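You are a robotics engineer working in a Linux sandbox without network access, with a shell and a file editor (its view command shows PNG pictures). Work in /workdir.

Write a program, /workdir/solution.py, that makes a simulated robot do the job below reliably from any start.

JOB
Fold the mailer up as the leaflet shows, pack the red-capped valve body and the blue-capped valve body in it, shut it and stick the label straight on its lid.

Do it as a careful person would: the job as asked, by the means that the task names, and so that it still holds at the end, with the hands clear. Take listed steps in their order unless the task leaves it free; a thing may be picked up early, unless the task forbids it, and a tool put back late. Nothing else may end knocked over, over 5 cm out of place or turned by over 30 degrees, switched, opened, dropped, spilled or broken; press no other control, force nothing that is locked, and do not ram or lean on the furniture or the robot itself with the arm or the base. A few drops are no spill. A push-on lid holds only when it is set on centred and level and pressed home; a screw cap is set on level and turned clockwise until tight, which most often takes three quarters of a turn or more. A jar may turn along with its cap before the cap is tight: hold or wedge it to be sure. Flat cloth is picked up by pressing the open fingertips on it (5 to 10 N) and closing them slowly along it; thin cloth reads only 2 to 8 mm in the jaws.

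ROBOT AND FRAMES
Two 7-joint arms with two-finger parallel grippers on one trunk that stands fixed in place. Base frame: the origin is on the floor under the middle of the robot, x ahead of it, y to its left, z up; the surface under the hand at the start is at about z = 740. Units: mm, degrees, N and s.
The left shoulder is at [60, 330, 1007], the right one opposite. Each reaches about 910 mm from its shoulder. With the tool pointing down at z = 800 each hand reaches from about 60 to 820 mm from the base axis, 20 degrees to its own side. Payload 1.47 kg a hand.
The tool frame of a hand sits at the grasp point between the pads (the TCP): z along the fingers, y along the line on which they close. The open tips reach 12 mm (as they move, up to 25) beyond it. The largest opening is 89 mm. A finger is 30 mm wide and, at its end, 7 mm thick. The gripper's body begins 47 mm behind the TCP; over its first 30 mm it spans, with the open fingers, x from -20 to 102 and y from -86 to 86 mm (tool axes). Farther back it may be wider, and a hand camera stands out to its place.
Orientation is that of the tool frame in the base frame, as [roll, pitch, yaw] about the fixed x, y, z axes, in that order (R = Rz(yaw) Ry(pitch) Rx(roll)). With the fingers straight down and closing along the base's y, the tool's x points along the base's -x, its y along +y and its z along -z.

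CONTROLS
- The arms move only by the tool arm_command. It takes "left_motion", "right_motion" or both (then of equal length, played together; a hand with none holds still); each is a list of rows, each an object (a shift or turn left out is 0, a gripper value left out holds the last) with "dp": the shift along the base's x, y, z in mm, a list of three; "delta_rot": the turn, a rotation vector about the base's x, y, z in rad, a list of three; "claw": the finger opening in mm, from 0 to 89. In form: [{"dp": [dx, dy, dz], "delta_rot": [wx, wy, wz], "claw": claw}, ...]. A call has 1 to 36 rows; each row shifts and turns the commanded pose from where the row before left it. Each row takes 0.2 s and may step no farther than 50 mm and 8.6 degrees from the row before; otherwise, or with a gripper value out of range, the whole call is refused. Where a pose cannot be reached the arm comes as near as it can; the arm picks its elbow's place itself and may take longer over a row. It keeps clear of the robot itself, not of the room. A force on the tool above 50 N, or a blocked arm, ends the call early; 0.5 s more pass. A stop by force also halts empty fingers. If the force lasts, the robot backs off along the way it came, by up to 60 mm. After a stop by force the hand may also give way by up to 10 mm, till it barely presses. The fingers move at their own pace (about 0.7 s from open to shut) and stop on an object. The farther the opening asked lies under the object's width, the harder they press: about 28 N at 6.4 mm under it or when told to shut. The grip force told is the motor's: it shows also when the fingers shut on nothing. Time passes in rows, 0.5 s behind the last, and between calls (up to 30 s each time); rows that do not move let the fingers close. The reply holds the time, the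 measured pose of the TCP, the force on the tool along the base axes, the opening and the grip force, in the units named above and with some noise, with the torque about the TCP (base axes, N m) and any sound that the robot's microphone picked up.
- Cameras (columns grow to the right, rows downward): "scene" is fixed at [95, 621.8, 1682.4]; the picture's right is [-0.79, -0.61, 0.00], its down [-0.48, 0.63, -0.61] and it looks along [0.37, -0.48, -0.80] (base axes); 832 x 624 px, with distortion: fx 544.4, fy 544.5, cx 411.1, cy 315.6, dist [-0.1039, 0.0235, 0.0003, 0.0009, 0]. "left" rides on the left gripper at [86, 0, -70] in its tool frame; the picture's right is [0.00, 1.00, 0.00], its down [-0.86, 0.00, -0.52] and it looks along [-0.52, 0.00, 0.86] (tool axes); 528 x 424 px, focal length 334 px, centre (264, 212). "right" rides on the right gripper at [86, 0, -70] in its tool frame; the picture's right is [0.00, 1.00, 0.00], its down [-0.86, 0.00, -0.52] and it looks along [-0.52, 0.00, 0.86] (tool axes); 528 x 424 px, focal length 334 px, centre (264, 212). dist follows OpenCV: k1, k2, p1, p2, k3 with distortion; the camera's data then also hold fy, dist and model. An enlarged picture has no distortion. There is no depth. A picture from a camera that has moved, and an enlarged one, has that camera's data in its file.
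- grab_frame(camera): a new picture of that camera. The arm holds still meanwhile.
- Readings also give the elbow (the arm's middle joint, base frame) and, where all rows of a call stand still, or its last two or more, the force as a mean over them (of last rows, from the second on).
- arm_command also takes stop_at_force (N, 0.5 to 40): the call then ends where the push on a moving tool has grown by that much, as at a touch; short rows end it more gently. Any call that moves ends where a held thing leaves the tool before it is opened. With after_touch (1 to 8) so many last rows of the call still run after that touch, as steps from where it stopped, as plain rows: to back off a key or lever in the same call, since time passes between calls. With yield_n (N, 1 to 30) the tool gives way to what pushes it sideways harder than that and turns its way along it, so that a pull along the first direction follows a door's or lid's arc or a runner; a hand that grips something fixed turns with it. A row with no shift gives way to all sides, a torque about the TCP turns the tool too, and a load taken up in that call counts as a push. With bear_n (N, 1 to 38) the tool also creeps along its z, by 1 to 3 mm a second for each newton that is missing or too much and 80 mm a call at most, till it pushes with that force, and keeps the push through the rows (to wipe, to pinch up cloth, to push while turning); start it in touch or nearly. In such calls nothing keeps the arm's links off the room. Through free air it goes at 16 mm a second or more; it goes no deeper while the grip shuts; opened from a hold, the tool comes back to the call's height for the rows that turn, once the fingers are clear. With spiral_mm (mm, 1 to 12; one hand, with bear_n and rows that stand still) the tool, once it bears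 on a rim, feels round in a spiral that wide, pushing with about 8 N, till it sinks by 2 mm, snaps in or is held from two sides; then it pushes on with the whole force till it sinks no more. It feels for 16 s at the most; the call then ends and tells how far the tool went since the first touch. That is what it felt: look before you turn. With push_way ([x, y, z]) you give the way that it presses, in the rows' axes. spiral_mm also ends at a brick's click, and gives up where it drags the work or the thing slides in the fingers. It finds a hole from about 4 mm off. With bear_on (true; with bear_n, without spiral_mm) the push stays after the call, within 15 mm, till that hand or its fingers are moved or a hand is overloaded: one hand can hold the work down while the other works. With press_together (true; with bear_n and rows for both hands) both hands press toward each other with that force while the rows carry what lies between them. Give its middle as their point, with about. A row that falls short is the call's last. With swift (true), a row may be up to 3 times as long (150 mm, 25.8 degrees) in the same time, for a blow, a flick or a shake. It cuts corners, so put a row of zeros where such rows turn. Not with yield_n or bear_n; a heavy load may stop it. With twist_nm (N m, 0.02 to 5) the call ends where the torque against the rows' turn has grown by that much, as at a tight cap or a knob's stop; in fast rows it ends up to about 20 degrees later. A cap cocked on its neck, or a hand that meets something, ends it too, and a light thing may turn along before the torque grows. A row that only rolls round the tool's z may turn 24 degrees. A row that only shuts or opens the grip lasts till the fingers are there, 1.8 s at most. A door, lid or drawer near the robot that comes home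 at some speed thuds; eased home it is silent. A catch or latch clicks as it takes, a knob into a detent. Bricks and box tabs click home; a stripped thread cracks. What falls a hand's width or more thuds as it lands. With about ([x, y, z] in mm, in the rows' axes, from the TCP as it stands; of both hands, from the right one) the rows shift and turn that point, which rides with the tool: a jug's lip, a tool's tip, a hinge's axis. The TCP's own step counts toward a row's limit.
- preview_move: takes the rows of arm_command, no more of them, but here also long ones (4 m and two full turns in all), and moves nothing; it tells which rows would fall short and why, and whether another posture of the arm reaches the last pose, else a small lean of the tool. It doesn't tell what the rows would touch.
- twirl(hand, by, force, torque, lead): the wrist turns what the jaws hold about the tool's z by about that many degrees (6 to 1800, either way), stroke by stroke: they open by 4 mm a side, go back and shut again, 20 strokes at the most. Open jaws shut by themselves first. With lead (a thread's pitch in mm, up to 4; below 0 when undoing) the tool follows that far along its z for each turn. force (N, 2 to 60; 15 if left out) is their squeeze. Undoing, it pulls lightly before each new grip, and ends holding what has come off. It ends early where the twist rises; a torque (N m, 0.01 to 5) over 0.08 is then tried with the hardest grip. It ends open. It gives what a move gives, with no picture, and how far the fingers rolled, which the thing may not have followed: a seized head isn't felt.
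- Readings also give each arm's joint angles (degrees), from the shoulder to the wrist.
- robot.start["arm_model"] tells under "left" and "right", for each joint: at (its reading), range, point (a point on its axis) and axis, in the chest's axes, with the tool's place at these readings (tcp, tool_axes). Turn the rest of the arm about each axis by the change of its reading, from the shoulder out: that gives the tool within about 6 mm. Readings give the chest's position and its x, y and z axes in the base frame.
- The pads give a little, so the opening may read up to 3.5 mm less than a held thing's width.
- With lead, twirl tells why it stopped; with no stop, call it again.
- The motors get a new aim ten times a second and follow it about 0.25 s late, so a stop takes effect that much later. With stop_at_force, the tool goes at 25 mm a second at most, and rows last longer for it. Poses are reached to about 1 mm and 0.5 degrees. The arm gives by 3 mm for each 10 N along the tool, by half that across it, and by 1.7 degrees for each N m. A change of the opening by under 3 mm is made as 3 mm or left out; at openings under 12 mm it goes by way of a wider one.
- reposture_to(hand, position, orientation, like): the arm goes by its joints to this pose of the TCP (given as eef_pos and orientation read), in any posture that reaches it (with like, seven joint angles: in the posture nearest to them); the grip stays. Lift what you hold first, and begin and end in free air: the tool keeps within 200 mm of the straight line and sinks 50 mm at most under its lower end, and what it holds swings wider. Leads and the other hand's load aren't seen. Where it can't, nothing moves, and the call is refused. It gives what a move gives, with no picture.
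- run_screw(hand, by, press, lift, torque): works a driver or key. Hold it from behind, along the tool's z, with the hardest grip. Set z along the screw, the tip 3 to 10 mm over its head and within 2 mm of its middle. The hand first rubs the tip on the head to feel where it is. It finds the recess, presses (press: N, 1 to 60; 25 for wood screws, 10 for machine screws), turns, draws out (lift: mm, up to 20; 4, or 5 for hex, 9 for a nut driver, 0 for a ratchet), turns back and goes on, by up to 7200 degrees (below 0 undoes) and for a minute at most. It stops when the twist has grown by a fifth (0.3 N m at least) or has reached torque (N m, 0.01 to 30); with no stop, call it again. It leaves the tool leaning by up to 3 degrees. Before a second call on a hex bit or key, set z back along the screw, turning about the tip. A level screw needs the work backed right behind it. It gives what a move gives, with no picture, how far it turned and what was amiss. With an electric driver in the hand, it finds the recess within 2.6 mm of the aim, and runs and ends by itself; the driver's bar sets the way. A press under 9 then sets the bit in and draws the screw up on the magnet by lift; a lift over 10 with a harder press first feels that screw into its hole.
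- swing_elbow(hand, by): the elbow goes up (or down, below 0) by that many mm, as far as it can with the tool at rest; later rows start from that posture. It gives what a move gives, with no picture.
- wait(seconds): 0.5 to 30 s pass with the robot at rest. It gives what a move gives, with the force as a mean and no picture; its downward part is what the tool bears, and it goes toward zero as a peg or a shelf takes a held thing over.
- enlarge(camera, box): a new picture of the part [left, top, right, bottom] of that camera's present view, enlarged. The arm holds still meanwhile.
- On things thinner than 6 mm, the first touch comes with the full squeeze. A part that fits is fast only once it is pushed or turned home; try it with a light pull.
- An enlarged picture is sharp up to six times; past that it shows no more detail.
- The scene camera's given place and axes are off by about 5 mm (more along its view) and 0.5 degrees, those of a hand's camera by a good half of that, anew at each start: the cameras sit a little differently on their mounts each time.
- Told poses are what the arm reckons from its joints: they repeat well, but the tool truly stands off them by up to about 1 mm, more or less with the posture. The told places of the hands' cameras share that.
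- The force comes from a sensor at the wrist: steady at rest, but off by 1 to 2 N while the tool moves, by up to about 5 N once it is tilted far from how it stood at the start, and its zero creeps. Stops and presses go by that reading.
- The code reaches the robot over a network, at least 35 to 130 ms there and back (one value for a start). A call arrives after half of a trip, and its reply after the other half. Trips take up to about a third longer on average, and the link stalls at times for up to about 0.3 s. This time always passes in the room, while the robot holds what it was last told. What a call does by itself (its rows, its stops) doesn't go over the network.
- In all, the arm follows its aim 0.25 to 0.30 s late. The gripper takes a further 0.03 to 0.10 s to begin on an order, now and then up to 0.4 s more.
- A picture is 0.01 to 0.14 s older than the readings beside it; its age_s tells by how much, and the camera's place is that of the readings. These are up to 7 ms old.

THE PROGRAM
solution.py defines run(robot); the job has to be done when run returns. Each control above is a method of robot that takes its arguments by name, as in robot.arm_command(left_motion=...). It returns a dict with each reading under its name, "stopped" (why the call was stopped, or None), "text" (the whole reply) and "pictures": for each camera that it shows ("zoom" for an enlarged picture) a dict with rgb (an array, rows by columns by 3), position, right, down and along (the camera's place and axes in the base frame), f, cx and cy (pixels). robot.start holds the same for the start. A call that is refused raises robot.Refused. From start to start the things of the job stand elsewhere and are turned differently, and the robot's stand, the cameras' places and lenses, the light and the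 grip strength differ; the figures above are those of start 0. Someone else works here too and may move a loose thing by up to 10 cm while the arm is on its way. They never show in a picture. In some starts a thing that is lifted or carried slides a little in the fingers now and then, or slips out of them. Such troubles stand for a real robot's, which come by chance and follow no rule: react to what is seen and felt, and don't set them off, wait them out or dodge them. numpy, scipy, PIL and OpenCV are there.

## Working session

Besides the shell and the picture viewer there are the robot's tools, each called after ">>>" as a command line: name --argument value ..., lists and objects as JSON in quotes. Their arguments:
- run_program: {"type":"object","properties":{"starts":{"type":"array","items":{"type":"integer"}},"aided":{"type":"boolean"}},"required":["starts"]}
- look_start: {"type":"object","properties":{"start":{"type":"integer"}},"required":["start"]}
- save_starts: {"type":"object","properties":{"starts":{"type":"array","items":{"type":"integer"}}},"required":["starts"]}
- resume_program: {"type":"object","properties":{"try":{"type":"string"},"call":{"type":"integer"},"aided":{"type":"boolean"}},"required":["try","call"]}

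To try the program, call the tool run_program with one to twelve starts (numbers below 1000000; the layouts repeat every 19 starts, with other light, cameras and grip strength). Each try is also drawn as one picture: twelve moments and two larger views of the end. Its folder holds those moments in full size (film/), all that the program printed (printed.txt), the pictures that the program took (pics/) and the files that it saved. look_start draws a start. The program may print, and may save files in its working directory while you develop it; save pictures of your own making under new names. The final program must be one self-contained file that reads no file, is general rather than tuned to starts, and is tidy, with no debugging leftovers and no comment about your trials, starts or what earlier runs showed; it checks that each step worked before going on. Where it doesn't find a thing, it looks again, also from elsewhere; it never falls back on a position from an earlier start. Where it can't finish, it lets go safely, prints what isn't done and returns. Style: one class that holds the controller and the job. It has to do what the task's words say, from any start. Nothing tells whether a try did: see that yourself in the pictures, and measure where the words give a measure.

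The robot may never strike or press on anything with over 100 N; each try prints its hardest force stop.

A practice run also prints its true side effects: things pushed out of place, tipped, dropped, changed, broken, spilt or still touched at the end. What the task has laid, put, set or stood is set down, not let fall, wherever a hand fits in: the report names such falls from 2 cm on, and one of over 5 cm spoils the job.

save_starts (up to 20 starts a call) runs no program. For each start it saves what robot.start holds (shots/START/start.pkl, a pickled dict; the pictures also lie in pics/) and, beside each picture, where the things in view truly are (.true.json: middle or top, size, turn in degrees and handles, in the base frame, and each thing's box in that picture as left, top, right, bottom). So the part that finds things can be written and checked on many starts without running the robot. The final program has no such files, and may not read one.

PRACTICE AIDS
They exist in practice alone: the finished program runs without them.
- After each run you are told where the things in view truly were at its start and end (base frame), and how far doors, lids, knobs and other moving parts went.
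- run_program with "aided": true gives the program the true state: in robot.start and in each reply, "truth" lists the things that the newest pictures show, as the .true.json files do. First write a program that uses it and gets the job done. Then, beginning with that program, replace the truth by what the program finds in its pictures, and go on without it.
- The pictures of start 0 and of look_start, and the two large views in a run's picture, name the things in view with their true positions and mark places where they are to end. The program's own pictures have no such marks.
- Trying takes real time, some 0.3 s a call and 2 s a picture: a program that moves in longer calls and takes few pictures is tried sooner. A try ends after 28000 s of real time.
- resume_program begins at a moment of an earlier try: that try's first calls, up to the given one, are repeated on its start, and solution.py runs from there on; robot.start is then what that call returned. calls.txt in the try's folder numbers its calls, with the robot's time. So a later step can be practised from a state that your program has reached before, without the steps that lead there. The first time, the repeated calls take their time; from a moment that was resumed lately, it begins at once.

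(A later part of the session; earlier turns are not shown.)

>>> run_program --starts '[1012,1015,1021,1020,41]' --aided true

```text
start 1012: the program ran to its end; ended at 738 s after 435 calls; force stops 0; side effects: none; picture: runs/095_start1012/film.png
truly, at the start (base frame, mm): mailer middle [356.0, 68.0, 741.0], turned -89.0 degrees; red-capped valve body middle [571.0, 237.0, 767.0], turned -21.0 degrees; mailer inside top [360.0, 68.0, 743.0], turned -89.0 degrees; blue-capped valve body middle [387.0, 412.0, 767.0], turned 19.0 degrees; label middle [602.0, -321.0, 815.0], turned -58.0 degrees; mailer right back ear middle [440.0, -56.0, 741.0], turned to 0.0 degrees (shut 90.0, open 0.0); mailer right lid wing middle [523.0, -53.0, 741.0], turned to 0.0 degrees (shut 90.0, open 0.0); mailer right outer wall middle [358.0, -78.0, 741.0], turned to -0.0 degrees (shut 90.0, open 0.0); mailer back wall middle [440.0, 69.0, 741.0], turned to -0.0 degrees (shut 90.0, open 0.0); mailer right wall top middle [359.0, -119.0, 741.0], turned to 0.0 degrees (shut 90.0, open 0.0); mailer lid middle [522.0, 71.0, 741.0], turned to -0.0 degrees (shut 90.0, open 0.0); mailer right inner wall middle [360.0, -159.0, 741.0], turned to 0.0 degrees (shut 90.0, open 0.0); mailer left wall top middle [353.0, 255.0, 741.0], turned to 0.0 degrees (shut 90.0, open 0.0); mailer left outer wall middle [353.0, 214.0, 741.0], turned to -0.0 degrees (shut 90.0, open 0.0); mailer left inner wall middle [352.0, 295.0, 741.0], turned to 0.0 degrees (shut 90.0, open 0.0); mailer left back ear middle [436.0, 195.0, 741.0], turned to 0.0 degrees (shut 90.0, open 0.0)
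truly, at the end (base frame, mm): mailer middle [458.0, 119.0, 741.0], turned -89.0 degrees; label middle [458.0, 98.0, 817.0], turned -87.0 degrees; mailer left wall top middle [455.0, 224.0, 817.0], turned to 83.1 degrees (shut 90.0, open 0.0); mailer left lid wing middle [458.0, 215.0, 788.0], turned to 92.1 degrees (shut 90.0, open 0.0); mailer left outer wall middle [455.0, 228.0, 779.0], turned to 89.7 degrees (shut 90.0, open 0.0); mailer left inner wall middle [455.0, 221.0, 781.0], turned to 96.3 degrees (shut 90.0, open 0.0); mailer lid middle [458.0, 119.0, 815.0], turned to 91.5 degrees (shut 90.0, open 0.0); mailer tuck flap middle [414.0, 118.0, 778.0], turned to 88.2 degrees (shut 90.0, open 0.0); mailer front wall middle [411.0, 118.0, 779.0], turned to 89.3 degrees (shut 90.0, open 0.0); mailer back wall middle [503.0, 120.0, 779.0], turned to 91.0 degrees (shut 90.0, open 0.0); label feeder middle [643.0, -296.0, 777.0], turned -58.0 degrees; mailer right wall top middle [460.0, 14.0, 817.0], turned to 82.6 degrees (shut 90.0, open 0.0); mailer right lid wing middle [463.0, 23.0, 788.0], turned to 92.0 degrees (shut 90.0, open 0.0); mailer right inner wall middle [460.0, 18.0, 781.0], turned to 96.8 degrees (shut 90.0, open 0.0); leaflet middle [780.0, 311.0, 873.0], turned -96.0 degrees; mailer right outer wall middle [460.0, 11.0, 779.0], turned to 89.7 degrees (shut 90.0, open 0.0)
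truly, parts that move: mailer right back ear turns from 90 (shut) to 0 (open) degrees: 0 at the start, 0 to 133.1 on the way, 89.4 at the end; mailer right lid wing turns from 90 (shut) to 0 (open) degrees: 0 at the start, 0 to 157.5 on the way, 92 at the end; mailer right outer wall turns from 90 (shut) to 0 (open) degrees: -0 at the start, -0 to 90.3 on the way, 89.7 at the end; mailer back wall turns from 90 (shut) to 0 (open) degrees: -0 at the start, -0 to 127.1 on the way, 91 at the end; mailer right wall top turns from 90 (shut) to 0 (open) degrees: 0 at the start, 0 to 99.7 on the way, 82.6 at the end; mailer lid turns from 90 (shut) to 0 (open) degrees: -0 at the start, -1.7 to 91.5 on the way, 91.5 at the end; mailer right inner wall turns from 90 (shut) to 0 (open) degrees: 0 at the start, 0 to 109.7 on the way, 96.8 at the end; mailer left wall top turns from 90 (shut) to 0 (open) degrees: 0 at the start, -0.1 to 100.8 on the way, 83.1 at the end

start 1015: the program ran to its end; ended at 688 s after 392 calls; force stops 0; side effects: none; picture: runs/095_start1015/film.png
truly, at the start (base frame, mm): mailer middle [550.0, -41.0, 741.0], turned -106.0 degrees; red-capped valve body middle [695.0, 268.0, 767.0], turned 90.0 degrees; mailer inside top [554.0, -42.0, 743.0], turned -106.0 degrees; blue-capped valve body middle [555.0, 371.0, 767.0], turned -166.0 degrees; label middle [487.0, -457.0, 815.0], turned -119.0 degrees; mailer right front ear middle [437.0, -139.0, 741.0], turned to -0.0 degrees (shut 90.0, open 0.0); mailer right wall top middle [499.0, -221.0, 741.0], turned to 0.0 degrees (shut 90.0, open 0.0); mailer right outer wall middle [510.0, -181.0, 741.0], turned to -0.0 degrees (shut 90.0, open 0.0); mailer right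 inner wall middle [489.0, -259.0, 741.0], turned to 0.0 degrees (shut 90.0, open 0.0); mailer left front ear middle [504.0, 102.0, 741.0], turned to -0.0 degrees (shut 90.0, open 0.0); mailer left inner wall middle [611.0, 178.0, 741.0], turned to 0.0 degrees (shut 90.0, open 0.0); mailer left wall top middle [600.0, 139.0, 741.0], turned to 0.0 degrees (shut 90.0, open 0.0); mailer left outer wall middle [589.0, 100.0, 741.0], turned to -0.0 degrees (shut 90.0, open 0.0); mailer right back ear middle [595.0, -184.0, 741.0], turned to 0.0 degrees (shut 90.0, open 0.0); mailer front wall middle [469.0, -18.0, 741.0], turned to -0.0 degrees (shut 90.0, open 0.0); mailer left back ear middle [663.0, 58.0, 741.0], turned to 0.0 degrees (shut 90.0, open 0.0)
truly, at the end (base frame, mm): mailer middle [458.0, -15.0, 741.0], turned -89.0 degrees; label middle [457.0, -38.0, 817.0], turned -89.0 degrees; mailer right wall top middle [460.0, -120.0, 817.0], turned to 83.0 degrees (shut 90.0, open 0.0); mailer left wall top middle [457.0, 90.0, 817.0], turned to 83.3 degrees (shut 90.0, open 0.0); mailer right outer wall middle [460.0, -124.0, 779.0], turned to 89.7 degrees (shut 90.0, open 0.0); mailer right lid wing middle [463.0, -111.0, 788.0], turned to 92.2 degrees (shut 90.0, open 0.0); mailer right inner wall middle [460.0, -116.0, 781.0], turned to 96.4 degrees (shut 90.0, open 0.0); mailer left outer wall middle [457.0, 93.0, 779.0], turned to 89.7 degrees (shut 90.0, open 0.0); mailer left inner wall middle [457.0, 86.0, 781.0], turned to 96.1 degrees (shut 90.0, open 0.0); label feeder middle [529.0, -480.0, 777.0], turned -119.0 degrees; mailer lid middle [459.0, -15.0, 815.0], turned to 91.5 degrees (shut 90.0, open 0.0); mailer front wall middle [412.0, -16.0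, 779.0], turned to 89.3 degrees (shut 90.0, open 0.0); mailer tuck flap middle [415.0, -16.0, 778.0], turned to 88.2 degrees (shut 90.0, open 0.0); mailer back wall middle [504.0, -14.0, 779.0], turned to 91.0 degrees (shut 90.0, open 0.0)
truly, parts that move: mailer right front ear turns from 90 (shut) to 0 (open) degrees: -0 at the start, -0 to 148.6 on the way, 89.4 at the end; mailer right wall top turns from 90 (shut) to 0 (open) degrees: 0 at the start, 0 to 100.3 on the way, 83 at the end; mailer right outer wall turns from 90 (shut) to 0 (open) degrees: -0 at the start, -0.2 to 90.3 on the way, 89.7 at the end; mailer right inner wall turns from 90 (shut) to 0 (open) degrees: 0 at the start, -0.1 to 109.8 on the way, 96.4 at the end; mailer left front ear turns from 90 (shut) to 0 (open) degrees: -0 at the start, -0 to 148.1 on the way, 89.4 at the end; mailer left inner wall turns from 90 (shut) to 0 (open) degrees: 0 at the start, -0.1 to 109.7 on the way, 96.1 at the end; mailer left wall top turns from 90 (shut) to 0 (open) degrees: 0 at the start, -0.1 to 100.3 on the way, 83.3 at the end; mailer left outer wall turns from 90 (shut) to 0 (open) degrees: -0 at the start, -0.1 to 90.3 on the way, 89.7 at the end

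start 1021: the program ran to its end; ended at 701 s after 412 calls; force stops 0; side effects: none; picture: runs/095_start1021/film.png
truly, at the start (base frame, mm): mailer middle [355.0, -22.0, 741.0], turned -95.0 degrees; red-capped valve body middle [683.0, 243.0, 767.0], turned 95.0 degrees; mailer inside top [359.0, -22.0, 743.0], turned -95.0 degrees; blue-capped valve body middle [594.0, 139.0, 767.0], turned -16.0 degrees; label middle [601.0, -363.0, 815.0], turned -101.0 degrees; mailer left inner wall middle [376.0, 204.0, 741.0], turned to 0.0 degrees (shut 90.0, open 0.0); mailer left wall top middle [372.0, 165.0, 741.0], turned to 0.0 degrees (shut 90.0, open 0.0); mailer left back ear middle [448.0, 96.0, 741.0], turned to 0.0 degrees (shut 90.0, open 0.0); mailer left lid wing middle [530.0, 87.0, 741.0], turned to 0.0 degrees (shut 90.0, open 0.0); mailer left outer wall middle [368.0, 124.0, 741.0], turned to -0.0 degrees (shut 90.0, open 0.0); mailer right back ear middle [425.0, -154.0, 741.0], turned to 0.0 degrees (shut 90.0, open 0.0); mailer right wall top middle [338.0, -208.0, 741.0], turned to 0.0 degrees (shut 90.0, open 0.0); mailer right outer wall middle [342.0, -167.0, 741.0], turned to -0.0 degrees (shut 90.0, open 0.0); mailer right lid wing middle [508.0, -160.0, 741.0], turned to 0.0 degrees (shut 90.0, open 0.0); mailer right inner wall middle [334.0, -247.0, 741.0], turned to 0.0 degrees (shut 90.0, open 0.0); mailer back wall middle [439.0, -29.0, 741.0], turned to -0.0 degrees (shut 90.0, open 0.0)
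truly, at the end (base frame, mm): mailer middle [462.0, 71.0, 741.0], turned -88.0 degrees; label middle [461.0, 46.0, 816.0], turned -88.0 degrees; mailer left wall top middle [459.0, 176.0, 817.0], turned to 83.6 degrees (shut 90.0, open 0.0); mailer left lid wing middle [462.0, 166.0, 788.0], turned to 93.8 degrees (shut 90.0, open 0.0); mailer left outer wall middle [459.0, 179.0, 779.0], turned to 89.7 degrees (shut 90.0, open 0.0); mailer left inner wall middle [459.0, 172.0, 781.0], turned to 95.9 degrees (shut 90.0, open 0.0); mailer lid middle [462.0, 71.0, 815.0], turned to 91.5 degrees (shut 90.0, open 0.0); mailer right wall top middle [464.0, -34.0, 817.0], turned to 86.6 degrees (shut 90.0, open 0.0); mailer tuck flap middle [418.0, 70.0, 778.0], turned to 88.2 degrees (shut 90.0, open 0.0); mailer front wall middle [415.0, 69.0, 779.0], turned to 89.3 degrees (shut 90.0, open 0.0); mailer back wall middle [507.0, 72.0, 779.0], turned to 91.0 degrees (shut 90.0, open 0.0); label feeder middle [649.0, -372.0, 777.0], turned -101.0 degrees; mailer right outer wall middle [464.0, -38.0, 779.0], turned to 89.6 degrees (shut 90.0, open 0.0); mailer right lid wing middle [467.0, -24.0, 788.0], turned to 93.9 degrees (shut 90.0, open 0.0); mailer right inner wall middle [464.0, -31.0, 780.0], turned to 92.8 degrees (shut 90.0, open 0.0)
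truly, parts that move: mailer left inner wall turns from 90 (shut) to 0 (open) degrees: 0 at the start, 0 to 109.4 on the way, 95.9 at the end; mailer left wall top turns from 90 (shut) to 0 (open) degrees: 0 at the start, 0 to 99.7 on the way, 83.6 at the end; mailer left back ear turns from 90 (shut) to 0 (open) degrees: 0 at the start, 0 to 132.9 on the way, 89.4 at the end; mailer left lid wing turns from 90 (shut) to 0 (open) degrees: 0 at the start, 0 to 161.7 on the way, 93.8 at the end; mailer left outer wall turns from 90 (shut) to 0 (open) degrees: -0 at the start, -0.3 to 90.3 on the way, 89.7 at the end; mailer right back ear turns from 90 (shut) to 0 (open) degrees: 0 at the start, 0 to 134.4 on the way, 89.4 at the end; mailer right wall top turns from 90 (shut) to 0 (open) degrees: 0 at the start, 0 to 99.6 on the way, 86.6 at the end; mailer right outer wall turns from 90 (shut) to 0 (open) degrees: -0 at the start, -1.5 to 90.4 on the way, 89.6 at the end

start 1020: the program ran to its end; ended at 681 s after 407 calls; force stops 0; side effects: none; picture: runs/095_start1020/film.png
truly, at the start (base frame, mm): mailer middle [360.0, -38.0, 741.0], turned -115.0 degrees; red-capped valve body middle [324.0, 338.0, 767.0], turned 155.0 degrees; mailer inside top [364.0, -40.0, 743.0], turned -115.0 degrees; blue-capped valve body middle [398.0, 478.0, 767.0], turned 72.0 degrees; label middle [328.0, -341.0, 815.0], turned -68.0 degrees; mailer back wall middle [436.0, -74.0, 741.0], turned to -0.0 degrees (shut 90.0, open 0.0); mailer lid middle [511.0, -109.0, 741.0], turned to -0.0 degrees (shut 90.0, open 0.0); mailer right back ear middle [382.0, -187.0, 741.0], turned to 0.0 degrees (shut 90.0, open 0.0); mailer right lid wing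 middle [457.0, -220.0, 741.0], turned to 0.0 degrees (shut 90.0, open 0.0); mailer left inner wall middle [456.0, 167.0, 741.0], turned to 0.0 degrees (shut 90.0, open 0.0); mailer tuck flap middle [582.0, -142.0, 741.0], turned to -0.0 degrees (shut 90.0, open 0.0); mailer left wall top middle [439.0, 131.0, 741.0], turned to 0.0 degrees (shut 90.0, open 0.0); mailer right outer wall middle [298.0, -170.0, 741.0], turned to -0.0 degrees (shut 90.0, open 0.0); label feeder middle [372.0, -323.0, 777.0], turned -68.0 degrees; mailer left back ear middle [488.0, 41.0, 741.0], turned to 0.0 degrees (shut 90.0, open 0.0); mailer left outer wall middle [422.0, 94.0, 741.0], turned to -0.0 degrees (shut 90.0, open 0.0)
truly, at the end (base frame, mm): mailer middle [459.0, 60.0, 741.0], turned -88.0 degrees; label middle [458.0, 41.0, 817.0], turned -89.0 degrees; mailer left wall top middle [457.0, 165.0, 817.0], turned to 83.6 degrees (shut 90.0, open 0.0); label feeder middle [372.0, -323.0, 777.0], turned -68.0 degrees; mailer left lid wing middle [460.0, 156.0, 788.0], turned to 91.2 degrees (shut 90.0, open 0.0); mailer left outer wall middle [456.0, 168.0, 779.0], turned to 89.7 degrees (shut 90.0, open 0.0); mailer left inner wall middle [457.0, 161.0, 781.0], turned to 95.8 degrees (shut 90.0, open 0.0); mailer lid middle [460.0, 60.0, 815.0], turned to 91.5 degrees (shut 90.0, open 0.0); leaflet middle [660.0, 463.0, 873.0], turned -84.0 degrees; mailer right wall top middle [462.0, -46.0, 817.0], turned to 82.9 degrees (shut 90.0, open 0.0); mailer tuck flap middle [415.0, 58.0, 778.0], turned to 88.2 degrees (shut 90.0, open 0.0); mailer front wall middle [412.0, 58.0, 779.0], turned to 89.3 degrees (shut 90.0, open 0.0); mailer back wall middle [505.0, 61.0, 779.0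], turned to 91.0 degrees (shut 90.0, open 0.0); mailer right outer wall middle [462.0, -49.0, 779.0], turned to 89.7 degrees (shut 90.0, open 0.0); mailer right inner wall middle [462.0, -42.0, 781.0], turned to 96.5 degrees (shut 90.0, open 0.0)
truly, parts that move: mailer back wall turns from 90 (shut) to 0 (open) degrees: -0 at the start, -0 to 125.9 on the way, 91 at the end; mailer lid turns from 90 (shut) to 0 (open) degrees: -0 at the start, -1.9 to 91.5 on the way, 91.5 at the end; mailer right back ear turns from 90 (shut) to 0 (open) degrees: 0 at the start, 0 to 132.8 on the way, 89.4 at the end; mailer right lid wing turns from 90 (shut) to 0 (open) degrees: 0 at the start, 0 to 157.7 on the way, 91.4 at the end; mailer left inner wall turns from 90 (shut) to 0 (open) degrees: 0 at the start, 0 to 109.4 on the way, 95.8 at the end; mailer tuck flap turns from 90 (shut) to 0 (open) degrees: -0 at the start, -0 to 117.8 on the way, 88.2 at the end; mailer left wall top turns from 90 (shut) to 0 (open) degrees: 0 at the start, 0 to 99.6 on the way, 83.6 at the end; mailer right outer wall turns from 90 (shut) to 0 (open) degrees: -0 at the start, -0.4 to 90.2 on the way, 89.7 at the end

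start 41: the program ran to its end; ended at 685 s after 409 calls; force stops 0; side effects: none; picture: runs/095_start41/film.png
truly, at the start (base frame, mm): mailer middle [357.0, 75.0, 741.0], turned -110.0 degrees; red-capped valve body middle [298.0, 304.0, 767.0], turned -41.0 degrees; mailer inside top [361.0, 73.0, 743.0], turned -110.0 degrees; blue-capped valve body middle [402.0, 527.0, 767.0], turned -66.0 degrees; label middle [441.0, -243.0, 815.0], turned -108.0 degrees; leaflet middle [695.0, 448.0, 873.0], turned -94.0 degrees; mailer left inner wall middle [435.0, 288.0, 741.0], turned to 0.0 degrees (shut 90.0, open 0.0); mailer back wall middle [437.0, 46.0, 741.0], turned to -0.0 degrees (shut 90.0, open 0.0); mailer lid middle [514.0, 18.0, 741.0], turned to -0.0 degrees (shut 90.0, open 0.0); mailer left wall top middle [422.0, 250.0, 741.0], turned to 0.0 degrees (shut 90.0, open 0.0); mailer right back ear middle [392.0, -71.0, 741.0], turned to 0.0 degrees (shut 90.0, open 0.0); mailer right lid wing middle [469.0, -98.0, 741.0], turned to 0.0 degrees (shut 90.0, open 0.0); mailer tuck flap middle [588.0, -10.0, 741.0], turned to -0.0 degrees (shut 90.0, open 0.0); mailer left lid wing middle [555.0, 135.0, 741.0], turned to 0.0 degrees (shut 90.0, open 0.0); mailer left back ear middle [478.0, 164.0, 741.0], turned to 0.0 degrees (shut 90.0, open 0.0); mailer left outer wall middle [408.0, 212.0, 741.0], turned to -0.0 degrees (shut 90.0, open 0.0)
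truly, at the end (base frame, mm): mailer middle [459.0, 119.0, 741.0], turned -89.0 degrees; label middle [458.0, 88.0, 816.0], turned -88.0 degrees; mailer left wall top middle [456.0, 224.0, 817.0], turned to 82.9 degrees (shut 90.0, open 0.0); mailer left lid wing middle [459.0, 215.0, 788.0], turned to 93.1 degrees (shut 90.0, open 0.0); mailer left outer wall middle [456.0, 227.0, 779.0], turned to 89.7 degrees (shut 90.0, open 0.0); mailer left inner wall middle [456.0, 220.0, 781.0], turned to 96.5 degrees (shut 90.0, open 0.0); label feeder middle [487.0, -257.0, 777.0], turned -108.0 degrees; mailer lid middle [459.0, 119.0, 815.0], turned to 91.5 degrees (shut 90.0, open 0.0); mailer tuck flap middle [415.0, 118.0, 778.0], turned to 88.2 degrees (shut 90.0, open 0.0); mailer front wall middle [412.0, 118.0, 779.0], turned to 89.3 degrees (shut 90.0, open 0.0); mailer back wall middle [505.0, 120.0, 779.0], turned to 91.0 degrees (shut 90.0, open 0.0); leaflet middle [695.0, 448.0, 873.0], turned -94.0 degrees; mailer right wall top middle [461.0, 14.0, 817.0], turned to 87.1 degrees (shut 90.0, open 0.0); mailer right inner wall middle [461.0, 18.0, 780.0], turned to 92.3 degrees (shut 90.0, open 0.0); mailer right outer wall middle [461.0, 10.0, 779.0], turned to 89.6 degrees (shut 90.0, open 0.0)
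truly, parts that move: mailer left inner wall turns from 90 (shut) to 0 (open) degrees: 0 at the start, 0 to 109.3 on the way, 96.5 at the end; mailer back wall turns from 90 (shut) to 0 (open) degrees: -0 at the start, -0 to 127 on the way, 91 at the end; mailer lid turns from 90 (shut) to 0 (open) degrees: -0 at the start, -1.7 to 91.5 on the way, 91.5 at the end; mailer left wall top turns from 90 (shut) to 0 (open) degrees: 0 at the start, 0 to 100.4 on the way, 82.9 at the end; mailer right back ear turns from 90 (shut) to 0 (open) degrees: 0 at the start, 0 to 134.5 on the way, 89.4 at the end; mailer right lid wing turns from 90 (shut) to 0 (open) degrees: 0 at the start, 0 to 161.4 on the way, 93.6 at the end; mailer tuck flap turns from 90 (shut) to 0 (open) degrees: -0 at the start, -0 to 117.3 on the way, 88.2 at the end; mailer left lid wing turns from 90 (shut) to 0 (open) degrees: 0 at the start, 0 to 160.5 on the way, 93.1 at the end
```

```bash
cd /workdir; grep -H 'RETRY\|leant\|REFUSED\|stands_out.*True\|TROUBLE' runs/095*/log.txt | cut -c1-170 | head -20; for s in 1012 1015 1021 1020 41; do echo $s; grep ' end ' runs/095_start$s/log.txt | sed -n '4,5p;10,12p' | cut -c1-130; done; W=130 dev/ps 1021 3 3 095; W=130 dev/ps 1012 2 2 095
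```

```text
1012
246 end 429,53,742/-96/1 bw=54 fw=89 rbe=76 rfe=84
299 end 430,53,743/-96/1 bw=61 fw=88 lbe=77 lfe=85 rbe=76 rfe=84
523 end 434,57,741/-92/0 bw=91 fw=90 liw=98 riw=99 rwt=81 tf=53
559 end 438,62,741/-76/0 bw=90 fw=90 liw=98 l=-1 riw=98 rwt=81 tf=53
618 end 457,119,742/-89/0 bw=90 fw=90 liw=97 llw=109 lwt=83 l=-1 riw=97 rlw=92 rwt=82 tf=52
1015
198 end 452,-34,742/-89/0 bw=62 fw=89 rbe=77 rfe=86
253 end 453,-33,742/-89/0 bw=58 fw=89 lbe=78 lfe=86 rbe=77 rfe=86
479 end 451,-33,741/-89/0 bw=91 fw=90 liw=98 l=1 riw=98 rwt=81 tf=52
517 end 454,-26,741/-85/0 bw=90 fw=90 liw=97 l=-1 riw=98 rwt=82 tf=52
574 end 458,-15,741/-89/0 bw=90 fw=90 liw=96 llw=108 lwt=83 l=-1 riw=97 rlw=92 rwt=83 tf=52
1021
207 end 430,3,742/-96/1 bw=61 fw=89 rbe=77 rfe=86
257 end 431,2,742/-96/1 bw=56 fw=89 lbe=77 lfe=86 rbe=77 rfe=86
498 end 432,2,741/-96/0 bw=90 fw=90 liw=98 l=6 riw=92 rwt=88 tf=49
532 end 400,5,741/-89/0 bw=89 fw=90 liw=97 l=6 riw=92 rwt=87 tf=49
588 end 461,71,741/-88/0 bw=89 fw=90 liw=96 llw=110 lwt=83 l=6 rlw=94 rwt=87 tf=49
1020
206 end 430,98,741/-84/0 bw=61 fw=89 rbe=76 rfe=85
254 end 431,98,742/-84/0 bw=62 fw=89 lbe=75 lfe=85 rbe=76 rfe=85
472 end 400,-25,741/-92/0 bw=91 fw=90 liw=98 l=1 riw=99 rwt=80 tf=50
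508 end 399,-26,741/-91/0 bw=90 fw=90 liw=97 l=-1 riw=98 rwt=81 tf=50
565 end 459,60,741/-88/0 bw=90 fw=90 liw=96 llw=106 lwt=83 riw=97 rlw=91 rwt=82 tf=50
41
201 end 430,157,741/-84/0 bw=61 fw=89 rbe=77 rfe=85
249 end 431,157,742/-84/1 bw=56 fw=89 lbe=76 lfe=87 rbe=77 rfe=85
476 end 400,126,741/-86/0 bw=89 fw=90 liw=98 l=6 riw=92 rwt=88 tf=49
510 end 399,114,741/-85/0 bw=89 fw=90 liw=98 l=5 riw=92 rwt=88 tf=49
570 end 457,118,741/-88/0 bw=89 fw=90 liw=97 llw=111 lwt=82 l=5 riw=92 rlw=94 rwt=88 tf=49
173 #### 3 folding the right ears
175 route sides [430. 3.2 -96. ]
177 . slide l [-71.5 29.9 52.3] F [0 0 1] w 3.1 g 25
179 fit card [429.6 3.2 -95.8] 0.51 true [430. 2. -96.]
188 . ears r [171.7 -6.4 21.4] F [0 0 0] w 24.5 g 0
192 . ears r [171.3 5.3 22.4] F [-1 0 0] w 24.0 g 0
195 . ears r [132. 1.8 18.8] F [2 0 0] w 42.0 g 2
196 . ears r [80.1 1. 21.8] F [1 0 0] w 35.5 g 0
203 . ears r [190.3 0.3 130.1] F [-1 0 0] w 20.4 g 0
207 stands_out right False
207 end 430,3,742/-96/1 bw=61 fw=89 rbe=77 rfe=86
141 #### 2 raising the back wall
145 fit card [349.3 63.5 -88.6] 0.79 true [348. 66. -89.]
145 route back wall [345. 58.8 -100. ]
152 . take_wall r [59.4 -54.1 45.1] F [0 0 -1] w 19.6 g 0
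153 . take_wall r [57.7 -50.7 51.5] F [2 2 12] w 3.2 g 25
154 . take_wall r [60.9 -47.9 52.4] F [-1 1 5] w 3.2 g 24
156 . slide r [56. -62.6 52.5] F [0 1 8] w 3.2 g 24
158 fit card [344.7 59.6 -99.6] 0.75 true [344. 60. -99.]
161 fit card [343.1 59.7 -99.6] 0.76 true [343. 60. -99.]
161 route back wall [343.1 59.7 -99.6]
167 . take_wall l [-60.3 -47.1 46. ] F [0 0 0] w 19.6 g 0 r [61.7 -47.3 51.8] F [0 -1 8] w 3.2 g 25
168 . take_wall l [-60.3 -47. 46. ] F [-2 -1 0] w 2.8 g 24 r [62. -46.8 51.7] F [-1 0 6] w 2.8 g 24
169 . take_wall l [-60.1 -46.8 46. ] F [-2 -1 0] w 2.8 g 24 r [62.1 -46.8 51.7] F [0 0 6] w 2.8 g 24
177 fit card [344.4 56.7 -99.8] 0.76 true [344. 59. -100.]
177 preview every row is in reach
184 . back_wall r [55. 250.1 18.4] F [0 -1 -1] w 0.0 g 19
186 . press r [52.7 246.6 3.7] F [12 -7 30] w 0.0 g 19
192 . back_wall l [-62.6 135.7 110.9] F [-6 -3 2] w 3.2 g 25 r [51.9 246.9 3.8] F [10 -4 30] w 0.0 g 19
198 . back_wall l [-61.2 47.6 137.8] F [-3 0 0] w 3.2 g 24 r [51.7 246.9 3.8] F [9 -3 28] w 0.0 g 19
200 . back_wall r [186.9 242.1 137.5] F [1 0 0] w 0.0 g 19
205 . back_wall l [-59.1 -46.3 47.1] F [0 0 2] w 3.2 g 24
208 fit card [345.9 52.6 -99.8] 0.5 true [345. 55. -100.]
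208 lean 60
208 end 345,55,743/-100/1 bw=60 fw=89 low=1
```

```bash
cd /workdir; for s in 1021 1020; do echo $s; W=140 dev/ps $s 6 6 095 | tail -12;  W=140 dev/ps $s 9 9 095 | tail -9; done; grep -H ' end ' runs/08[2-9]*/log.txt runs/095*/log.txt | grep 'tf=' | awk -F: '!s[$1]++' | sed 's/runs.//; s/.log.txt//' | awk '{print $1,$5,$6,$7,$8,$9,$10,$11}' | cut -c1-90 | grep -v 'riw=9[89]'
```

```text
1021
367 . lock_side r [105.6 3.3 32.6] F [-3 -1 2] w 10.3 g 9
368 . lock_side r [104.5 3.3 99. ] F [0 -1 0] w 33.6 g 0
370 . lock_side r [101.8 3.8 87.1] F [0 0 0] w 0.0 g 23
372 . lock_side r [100.5 3.9 83.2] F [3 -5 15] w 0.0 g 22
373 . lock_side r [102. 3.2 103.1] F [0 0 0] w 0.0 g 22
376 . lock_side r [105.2 4.9 23.2] F [-1 0 0] w 9.6 g 4
377 . lock_side r [104. 3.6 98.2] F [0 0 0] w 34.1 g 0
379 . lock_side r [102.2 4.7 86.9] F [0 0 0] w 0.0 g 22
379 ! heard: click
381 . lock_side r [100.6 5.2 80.7] F [3 -4 16] w 0.0 g 22
382 . lock_side r [102.3 3.7 103.9] F [0 0 0] w 0.0 g 23
382 end 433,2,742/-96/0 fw=90 liw=99 lwt=81 riw=86 rwt=94
461 . take_wall r [48.3 -47. 54.5] F [-1 -1 1] w 2.9 g 25
465 fit card [431.4 1.9 -94.8] 0.46 true [432. 2. -96.]
465 lean 56
475 . tuck l [-48.3 150. 156.1] F [-1 -1 0] w 3.1 g 25
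480 . tuck l [-49. 116.9 151. ] F [-2 -1 -1] w 2.9 g 25
488 . tuck l [-50.2 6.6 177.3] F [-5 1 -4] w 3.1 g 25
490 . tuck l [-101.8 -9.7 208.1] F [-1 0 -2] w 30.0 g 0
498 stands_out left False
498 end 432,2,741/-96/0 bw=90 fw=90 liw=98 l=6 riw=92 rwt=88 tf=49
1020
327 . side l [-106. -46.4 65.6] F [2 -2 9] w 3.2 g 25
329 . side l [-106. -46.4 65.6] F [2 -1 8] w 3.2 g 25 r [172.6 -11.5 185. ] F [0 -1 0] w 0.0 g 23
332 . side l [-63.4 -47.3 46.6] F [0 0 2] w 2.8 g 25 r [195.2 -11.8 80.4] F [1 -1 0] w 0.0 g 22
336 . side r [60.9 -11.5 60. ] F [0 -1 6] w 0.0 g 22
341 . side r [215. -12. 199.9] F [0 -1 0] w 0.0 g 22
351 . lock_side r [105.2 0.4 78.4] F [1 0 0] w 80.0 g 0
353 . lock_side r [83.5 4.8 42.7] F [0 0 1] w 54.0 g 0
356 . lock_side r [105.3 4.1 32.2] F [-4 0 0] w 9.2 g 17
356 ! heard: click
358 . lock_side r [104.3 5. 99.5] F [0 0 0] w 33.6 g 0
359 . lock_side r [104.4 4.9 107.2] F [0 0 0] w 33.6 g 0
359 end 431,97,742/-84/0 bw=62 fw=90 liw=98 lwt=81 riw=99 rwt=80
437 . slide r [159.3 -96.7 54.3] F [0 -1 1] w 2.8 g 26
439 fit card [399.8 -23.1 -91.2] 0.46 true [400. -25. -92.]
439 lean 60
449 . tuck l [-48.2 139.5 163. ] F [1 -1 4] w 2.8 g 25
454 . tuck l [-48.9 106. 154.2] F [1 -4 6] w 3.2 g 25
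462 . tuck l [-50.1 6.8 178.3] F [-2 1 3] w 2.8 g 25
464 . tuck l [-102.2 -10.2 207.2] F [1 -1 6] w 30.0 g 0
472 stands_out left False
472 end 400,-25,741/-92/0 bw=91 fw=90 liw=98 l=1 riw=99 rwt=80 tf=50
082_start22:505 fw=90 liw=98 l=5 riw=91 rwt=88 tf=49 
082_start40:502 fw=90 liw=98 l=5 riw=92 rwt=88 tf=49 
083_start46:490 fw=90 liw=98 l=5 riw=92 rwt=88 tf=49 
095_start1021:498 fw=90 liw=98 l=6 riw=92 rwt=88 tf=49 
095_start41:476 fw=90 liw=98 l=6 riw=92 rwt=88 tf=49 
```

```bash
cd /workdir; dev/fin; cp solution.py dev/final_b.py
```

```text
attrs set()
1331 solution.py
```

>>> run_program --starts '[1022,1023,1024,1025,1026,1027,1028,1029,1030,1031]'

```text
start 1022: the program ran to its end; ended at 701 s after 392 calls; force stops 0; side effects: none; picture: runs/096_start1022/film.png
truly, at the start (base frame, mm): mailer middle [418.0, -15.0, 741.0], turned -107.0 degrees; red-capped valve body middle [353.0, 327.0, 767.0], turned -128.0 degrees; mailer inside top [422.0, -16.0, 743.0], turned -107.0 degrees; blue-capped valve body middle [555.0, 299.0, 767.0], turned 30.0 degrees; label middle [525.0, -447.0, 815.0], turned -53.0 degrees; mailer left inner wall middle [486.0, 201.0, 741.0], turned to 0.0 degrees (shut 90.0, open 0.0); mailer left wall top middle [474.0, 163.0, 741.0], turned to 0.0 degrees (shut 90.0, open 0.0); mailer left front ear middle [377.0, 129.0, 741.0], turned to -0.0 degrees (shut 90.0, open 0.0); mailer left outer wall middle [462.0, 124.0, 741.0], turned to -0.0 degrees (shut 90.0, open 0.0); mailer right back ear middle [460.0, -159.0, 741.0], turned to 0.0 degrees (shut 90.0, open 0.0); mailer right outer wall middle [375.0, -154.0, 741.0], turned to -0.0 degrees (shut 90.0, open 0.0); mailer right wall top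 middle [363.0, -193.0, 741.0], turned to 0.0 degrees (shut 90.0, open 0.0); mailer right inner wall middle [351.0, -231.0, 741.0], turned to 0.0 degrees (shut 90.0, open 0.0); mailer left back ear middle [534.0, 80.0, 741.0], turned to 0.0 degrees (shut 90.0, open 0.0); mailer right lid wing middle [539.0, -183.0, 741.0], turned to 0.0 degrees (shut 90.0, open 0.0); mailer right front ear middle [302.0, -110.0, 741.0], turned to -0.0 degrees (shut 90.0, open 0.0)
truly, at the end (base frame, mm): mailer middle [460.0, -1.0, 741.0], turned -89.0 degrees; label middle [459.0, -23.0, 816.0], turned -89.0 degrees; mailer left wall top middle [458.0, 104.0, 817.0], turned to 87.3 degrees (shut 90.0, open 0.0); mailer right wall top middle [462.0, -106.0, 817.0], turned to 84.0 degrees (shut 90.0, open 0.0); mailer left outer wall middle [458.0, 107.0, 779.0], turned to 89.6 degrees (shut 90.0, open 0.0); mailer left lid wing middle [461.0, 95.0, 788.0], turned to 91.8 degrees (shut 90.0, open 0.0); mailer right outer wall middle [462.0, -110.0, 779.0], turned to 89.7 degrees (shut 90.0, open 0.0); mailer left inner wall middle [458.0, 100.0, 780.0], turned to 92.2 degrees (shut 90.0, open 0.0); mailer right lid wing middle [465.0, -96.0, 788.0], turned to 93.8 degrees (shut 90.0, open 0.0); mailer right inner wall middle [462.0, -103.0, 781.0], turned to 95.4 degrees (shut 90.0, open 0.0); label feeder middle [564.0, -418.0, 777.0], turned -53.0 degrees; mailer lid middle [460.0, -1.0, 815.0], turned to 91.5 degrees (shut 90.0, open 0.0); mailer front wall middle [413.0, -2.0, 779.0], turned to 89.3 degrees (shut 90.0, open 0.0); mailer tuck flap middle [416.0, -2.0, 778.0], turned to 88.2 degrees (shut 90.0, open 0.0); mailer back wall middle [506.0, 0.0, 779.0], turned to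 91.0 degrees (shut 90.0, open 0.0); leaflet middle [831.0, 363.0, 873.0], turned -87.0 degrees
truly, parts that move: mailer left inner wall turns from 90 (shut) to 0 (open) degrees: 0 at the start, 0 to 110 on the way, 92.2 at the end; mailer left wall top turns from 90 (shut) to 0 (open) degrees: 0 at the start, 0 to 99.6 on the way, 87.3 at the end; mailer left front ear turns from 90 (shut) to 0 (open) degrees: -0 at the start, -0 to 147.4 on the way, 89.4 at the end; mailer left outer wall turns from 90 (shut) to 0 (open) degrees: -0 at the start, -0.2 to 90.3 on the way, 89.6 at the end; mailer right back ear turns from 90 (shut) to 0 (open) degrees: 0 at the start, 0 to 132.8 on the way, 89.4 at the end; mailer right outer wall turns from 90 (shut) to 0 (open) degrees: -0 at the start, -0.2 to 90.3 on the way, 89.7 at the end; mailer right wall top turns from 90 (shut) to 0 (open) degrees: 0 at the start, -0.1 to 99.4 on the way, 84 at the end; mailer right inner wall turns from 90 (shut) to 0 (open) degrees: 0 at the start, 0 to 109.6 on the way, 95.4 at the end
The mailer is folded, packed, shut and labelled.

start 1023: the program ran to its end; ended at 734 s after 398 calls; force stops 0; side effects: none; picture: runs/096_start1023/film.png
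truly, at the start (base frame, mm): mailer middle [519.0, 95.0, 741.0], turned 173.0 degrees; red-capped valve body middle [316.0, 402.0, 767.0], turned -33.0 degrees; mailer inside top [519.0, 91.0, 743.0], turned 173.0 degrees; blue-capped valve body middle [519.0, 336.0, 767.0], turned -143.0 degrees; mailer right front ear middle [405.0, 191.0, 741.0], turned to -0.0 degrees (shut 90.0, open 0.0); mailer right lid wing middle [377.0, -54.0, 741.0], turned to 0.0 degrees (shut 90.0, open 0.0); mailer right back ear middle [385.0, 28.0, 741.0], turned to 0.0 degrees (shut 90.0, open 0.0); mailer lid middle [500.0, -71.0, 741.0], turned to -0.0 degrees (shut 90.0, open 0.0); mailer right outer wall middle [374.0, 112.0, 741.0], turned to -0.0 degrees (shut 90.0, open 0.0); mailer right wall top middle [334.0, 117.0, 741.0], turned to 0.0 degrees (shut 90.0, open 0.0); mailer back wall middle [509.0, 11.0, 741.0], turned to -0.0 degrees (shut 90.0, open 0.0); mailer right inner wall middle [294.0, 121.0, 741.0], turned to 0.0 degrees (shut 90.0, open 0.0); mailer front wall middle [529.0, 178.0, 741.0], turned to -0.0 degrees (shut 90.0, open 0.0); mailer tuck flap middle [490.0, -149.0, 741.0], turned to -0.0 degrees (shut 90.0, open 0.0); mailer left lid wing middle [623.0, -84.0, 741.0], turned to 0.0 degrees (shut 90.0, open 0.0); mailer left back ear middle [634.0, -2.0, 741.0], turned to 0.0 degrees (shut 90.0, open 0.0)
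truly, at the end (base frame, mm): mailer middle [461.0, 84.0, 741.0], turned -90.0 degrees; label middle [461.0, 62.0, 816.0], turned -89.0 degrees; mailer left wall top middle [461.0, 189.0, 817.0], turned to 87.2 degrees (shut 90.0, open 0.0); mailer left lid wing middle [464.0, 179.0, 788.0], turned to 94.5 degrees (shut 90.0, open 0.0); mailer left outer wall middle [461.0, 193.0, 779.0], turned to 89.6 degrees (shut 90.0, open 0.0); mailer left inner wall middle [461.0, 186.0, 780.0], turned to 92.2 degrees (shut 90.0, open 0.0); label feeder middle [384.0, -423.0, 777.0], turned -113.0 degrees; mailer lid middle [462.0, 84.0, 815.0], turned to 91.5 degrees (shut 90.0, open 0.0); mailer tuck flap middle [417.0, 84.0, 778.0], turned to 88.2 degrees (shut 90.0, open 0.0); mailer front wall middle [414.0, 84.0, 779.0], turned to 89.3 degrees (shut 90.0, open 0.0); mailer back wall middle [507.0, 85.0, 779.0], turned to 91.0 degrees (shut 90.0, open 0.0); mailer right wall top middle [462.0, -21.0, 817.0], turned to 87.3 degrees (shut 90.0, open 0.0); mailer right outer wall middle [462.0, -24.0, 779.0], turned to 89.6 degrees (shut 90.0, open 0.0); mailer right inner wall middle [462.0, -17.0, 780.0], turned to 92.2 degrees (shut 90.0, open 0.0); leaflet middle [771.0, 394.0, 873.0], turned -88.0 degrees
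truly, parts that move: mailer right front ear turns from 90 (shut) to 0 (open) degrees: -0 at the start, -0 to 147.7 on the way, 89.4 at the end; mailer right lid wing turns from 90 (shut) to 0 (open) degrees: 0 at the start, 0 to 162 on the way, 94.1 at the end; mailer right back ear turns from 90 (shut) to 0 (open) degrees: 0 at the start, 0 to 133.4 on the way, 89.4 at the end; mailer lid turns from 90 (shut) to 0 (open) degrees: -0 at the start, -2.1 to 91.5 on the way, 91.5 at the end; mailer right outer wall turns from 90 (shut) to 0 (open) degrees: -0 at the start, -0.1 to 90.4 on the way, 89.6 at the end; mailer right wall top turns from 90 (shut) to 0 (open) degrees: 0 at the start, 0 to 99.5 on the way, 87.3 at the end; mailer back wall turns from 90 (shut) to 0 (open) degrees: -0 at the start, -0 to 129.3 on the way, 91 at the end; mailer right inner wall turns from 90 (shut) to 0 (open) degrees: 0 at the start, 0 to 109.1 on the way, 92.2 at the end
The mailer is folded, packed, shut and labelled.

start 1024: the program ran to its end; ended at 715 s after 388 calls; force stops 0; side effects: none; picture: runs/096_start1024/film.png
truly, at the start (base frame, mm): mailer middle [456.0, -32.0, 741.0], turned -99.0 degrees; red-capped valve body middle [529.0, 365.0, 767.0], turned -135.0 degrees; mailer inside top [460.0, -33.0, 743.0], turned -99.0 degrees; blue-capped valve body middle [360.0, 231.0, 767.0], turned -44.0 degrees; label middle [357.0, -398.0, 815.0], turned -69.0 degrees; mailer right lid wing middle [600.0, -179.0, 741.0], turned to 0.0 degrees (shut 90.0, open 0.0); mailer right back ear middle [519.0, -168.0, 741.0], turned to 0.0 degrees (shut 90.0, open 0.0); mailer left wall top middle [484.0, 153.0, 741.0], turned to 0.0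 degrees (shut 90.0, open 0.0); mailer left inner wall middle [490.0, 192.0, 741.0], turned to 0.0 degrees (shut 90.0, open 0.0); mailer left front ear middle [393.0, 104.0, 741.0], turned to -0.0 degrees (shut 90.0, open 0.0); mailer left outer wall middle [478.0, 112.0, 741.0], turned to -0.0 degrees (shut 90.0, open 0.0); mailer right wall top middle [428.0, -217.0, 741.0], turned to 0.0 degrees (shut 90.0, open 0.0); mailer right outer wall middle [434.0, -176.0, 741.0], turned to -0.0 degrees (shut 90.0, open 0.0); mailer right inner wall middle [422.0, -256.0, 741.0], turned to 0.0 degrees (shut 90.0, open 0.0); label feeder middle [402.0, -381.0, 777.0], turned -69.0 degrees; mailer left back ear middle [556.0, 80.0, 741.0], turned to 0.0 degrees (shut 90.0, open 0.0)
truly, at the end (base frame, mm): mailer middle [460.0, 70.0, 741.0], turned -89.0 degrees; label middle [460.0, 47.0, 817.0], turned -89.0 degrees; mailer left wall top middle [458.0, 175.0, 817.0], turned to 82.6 degrees (shut 90.0, open 0.0); label feeder middle [402.0, -381.0, 777.0], turned -69.0 degrees; mailer left lid wing middle [462.0, 166.0, 788.0], turned to 91.5 degrees (shut 90.0, open 0.0); mailer left outer wall middle [458.0, 178.0, 779.0], turned to 89.7 degrees (shut 90.0, open 0.0); mailer left inner wall middle [459.0, 171.0, 781.0], turned to 96.8 degrees (shut 90.0, open 0.0); mailer lid middle [460.0, 70.0, 815.0], turned to 91.5 degrees (shut 90.0, open 0.0); mailer right wall top middle [461.0, -35.0, 817.0], turned to 82.7 degrees (shut 90.0, open 0.0); mailer tuck flap middle [416.0, 69.0, 778.0], turned to 88.2 degrees (shut 90.0, open 0.0); mailer front wall middle [413.0, 69.0, 779.0], turned to 89.3 degrees (shut 90.0, open 0.0); mailer back wall middle [506.0, 71.0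, 779.0], turned to 91.0 degrees (shut 90.0, open 0.0); mailer right outer wall middle [461.0, -39.0, 779.0], turned to 89.7 degrees (shut 90.0, open 0.0); mailer right lid wing middle [464.0, -26.0, 788.0], turned to 91.0 degrees (shut 90.0, open 0.0); mailer right inner wall middle [461.0, -31.0, 781.0], turned to 96.7 degrees (shut 90.0, open 0.0); leaflet middle [774.0, 287.0, 873.0], turned -77.0 degrees
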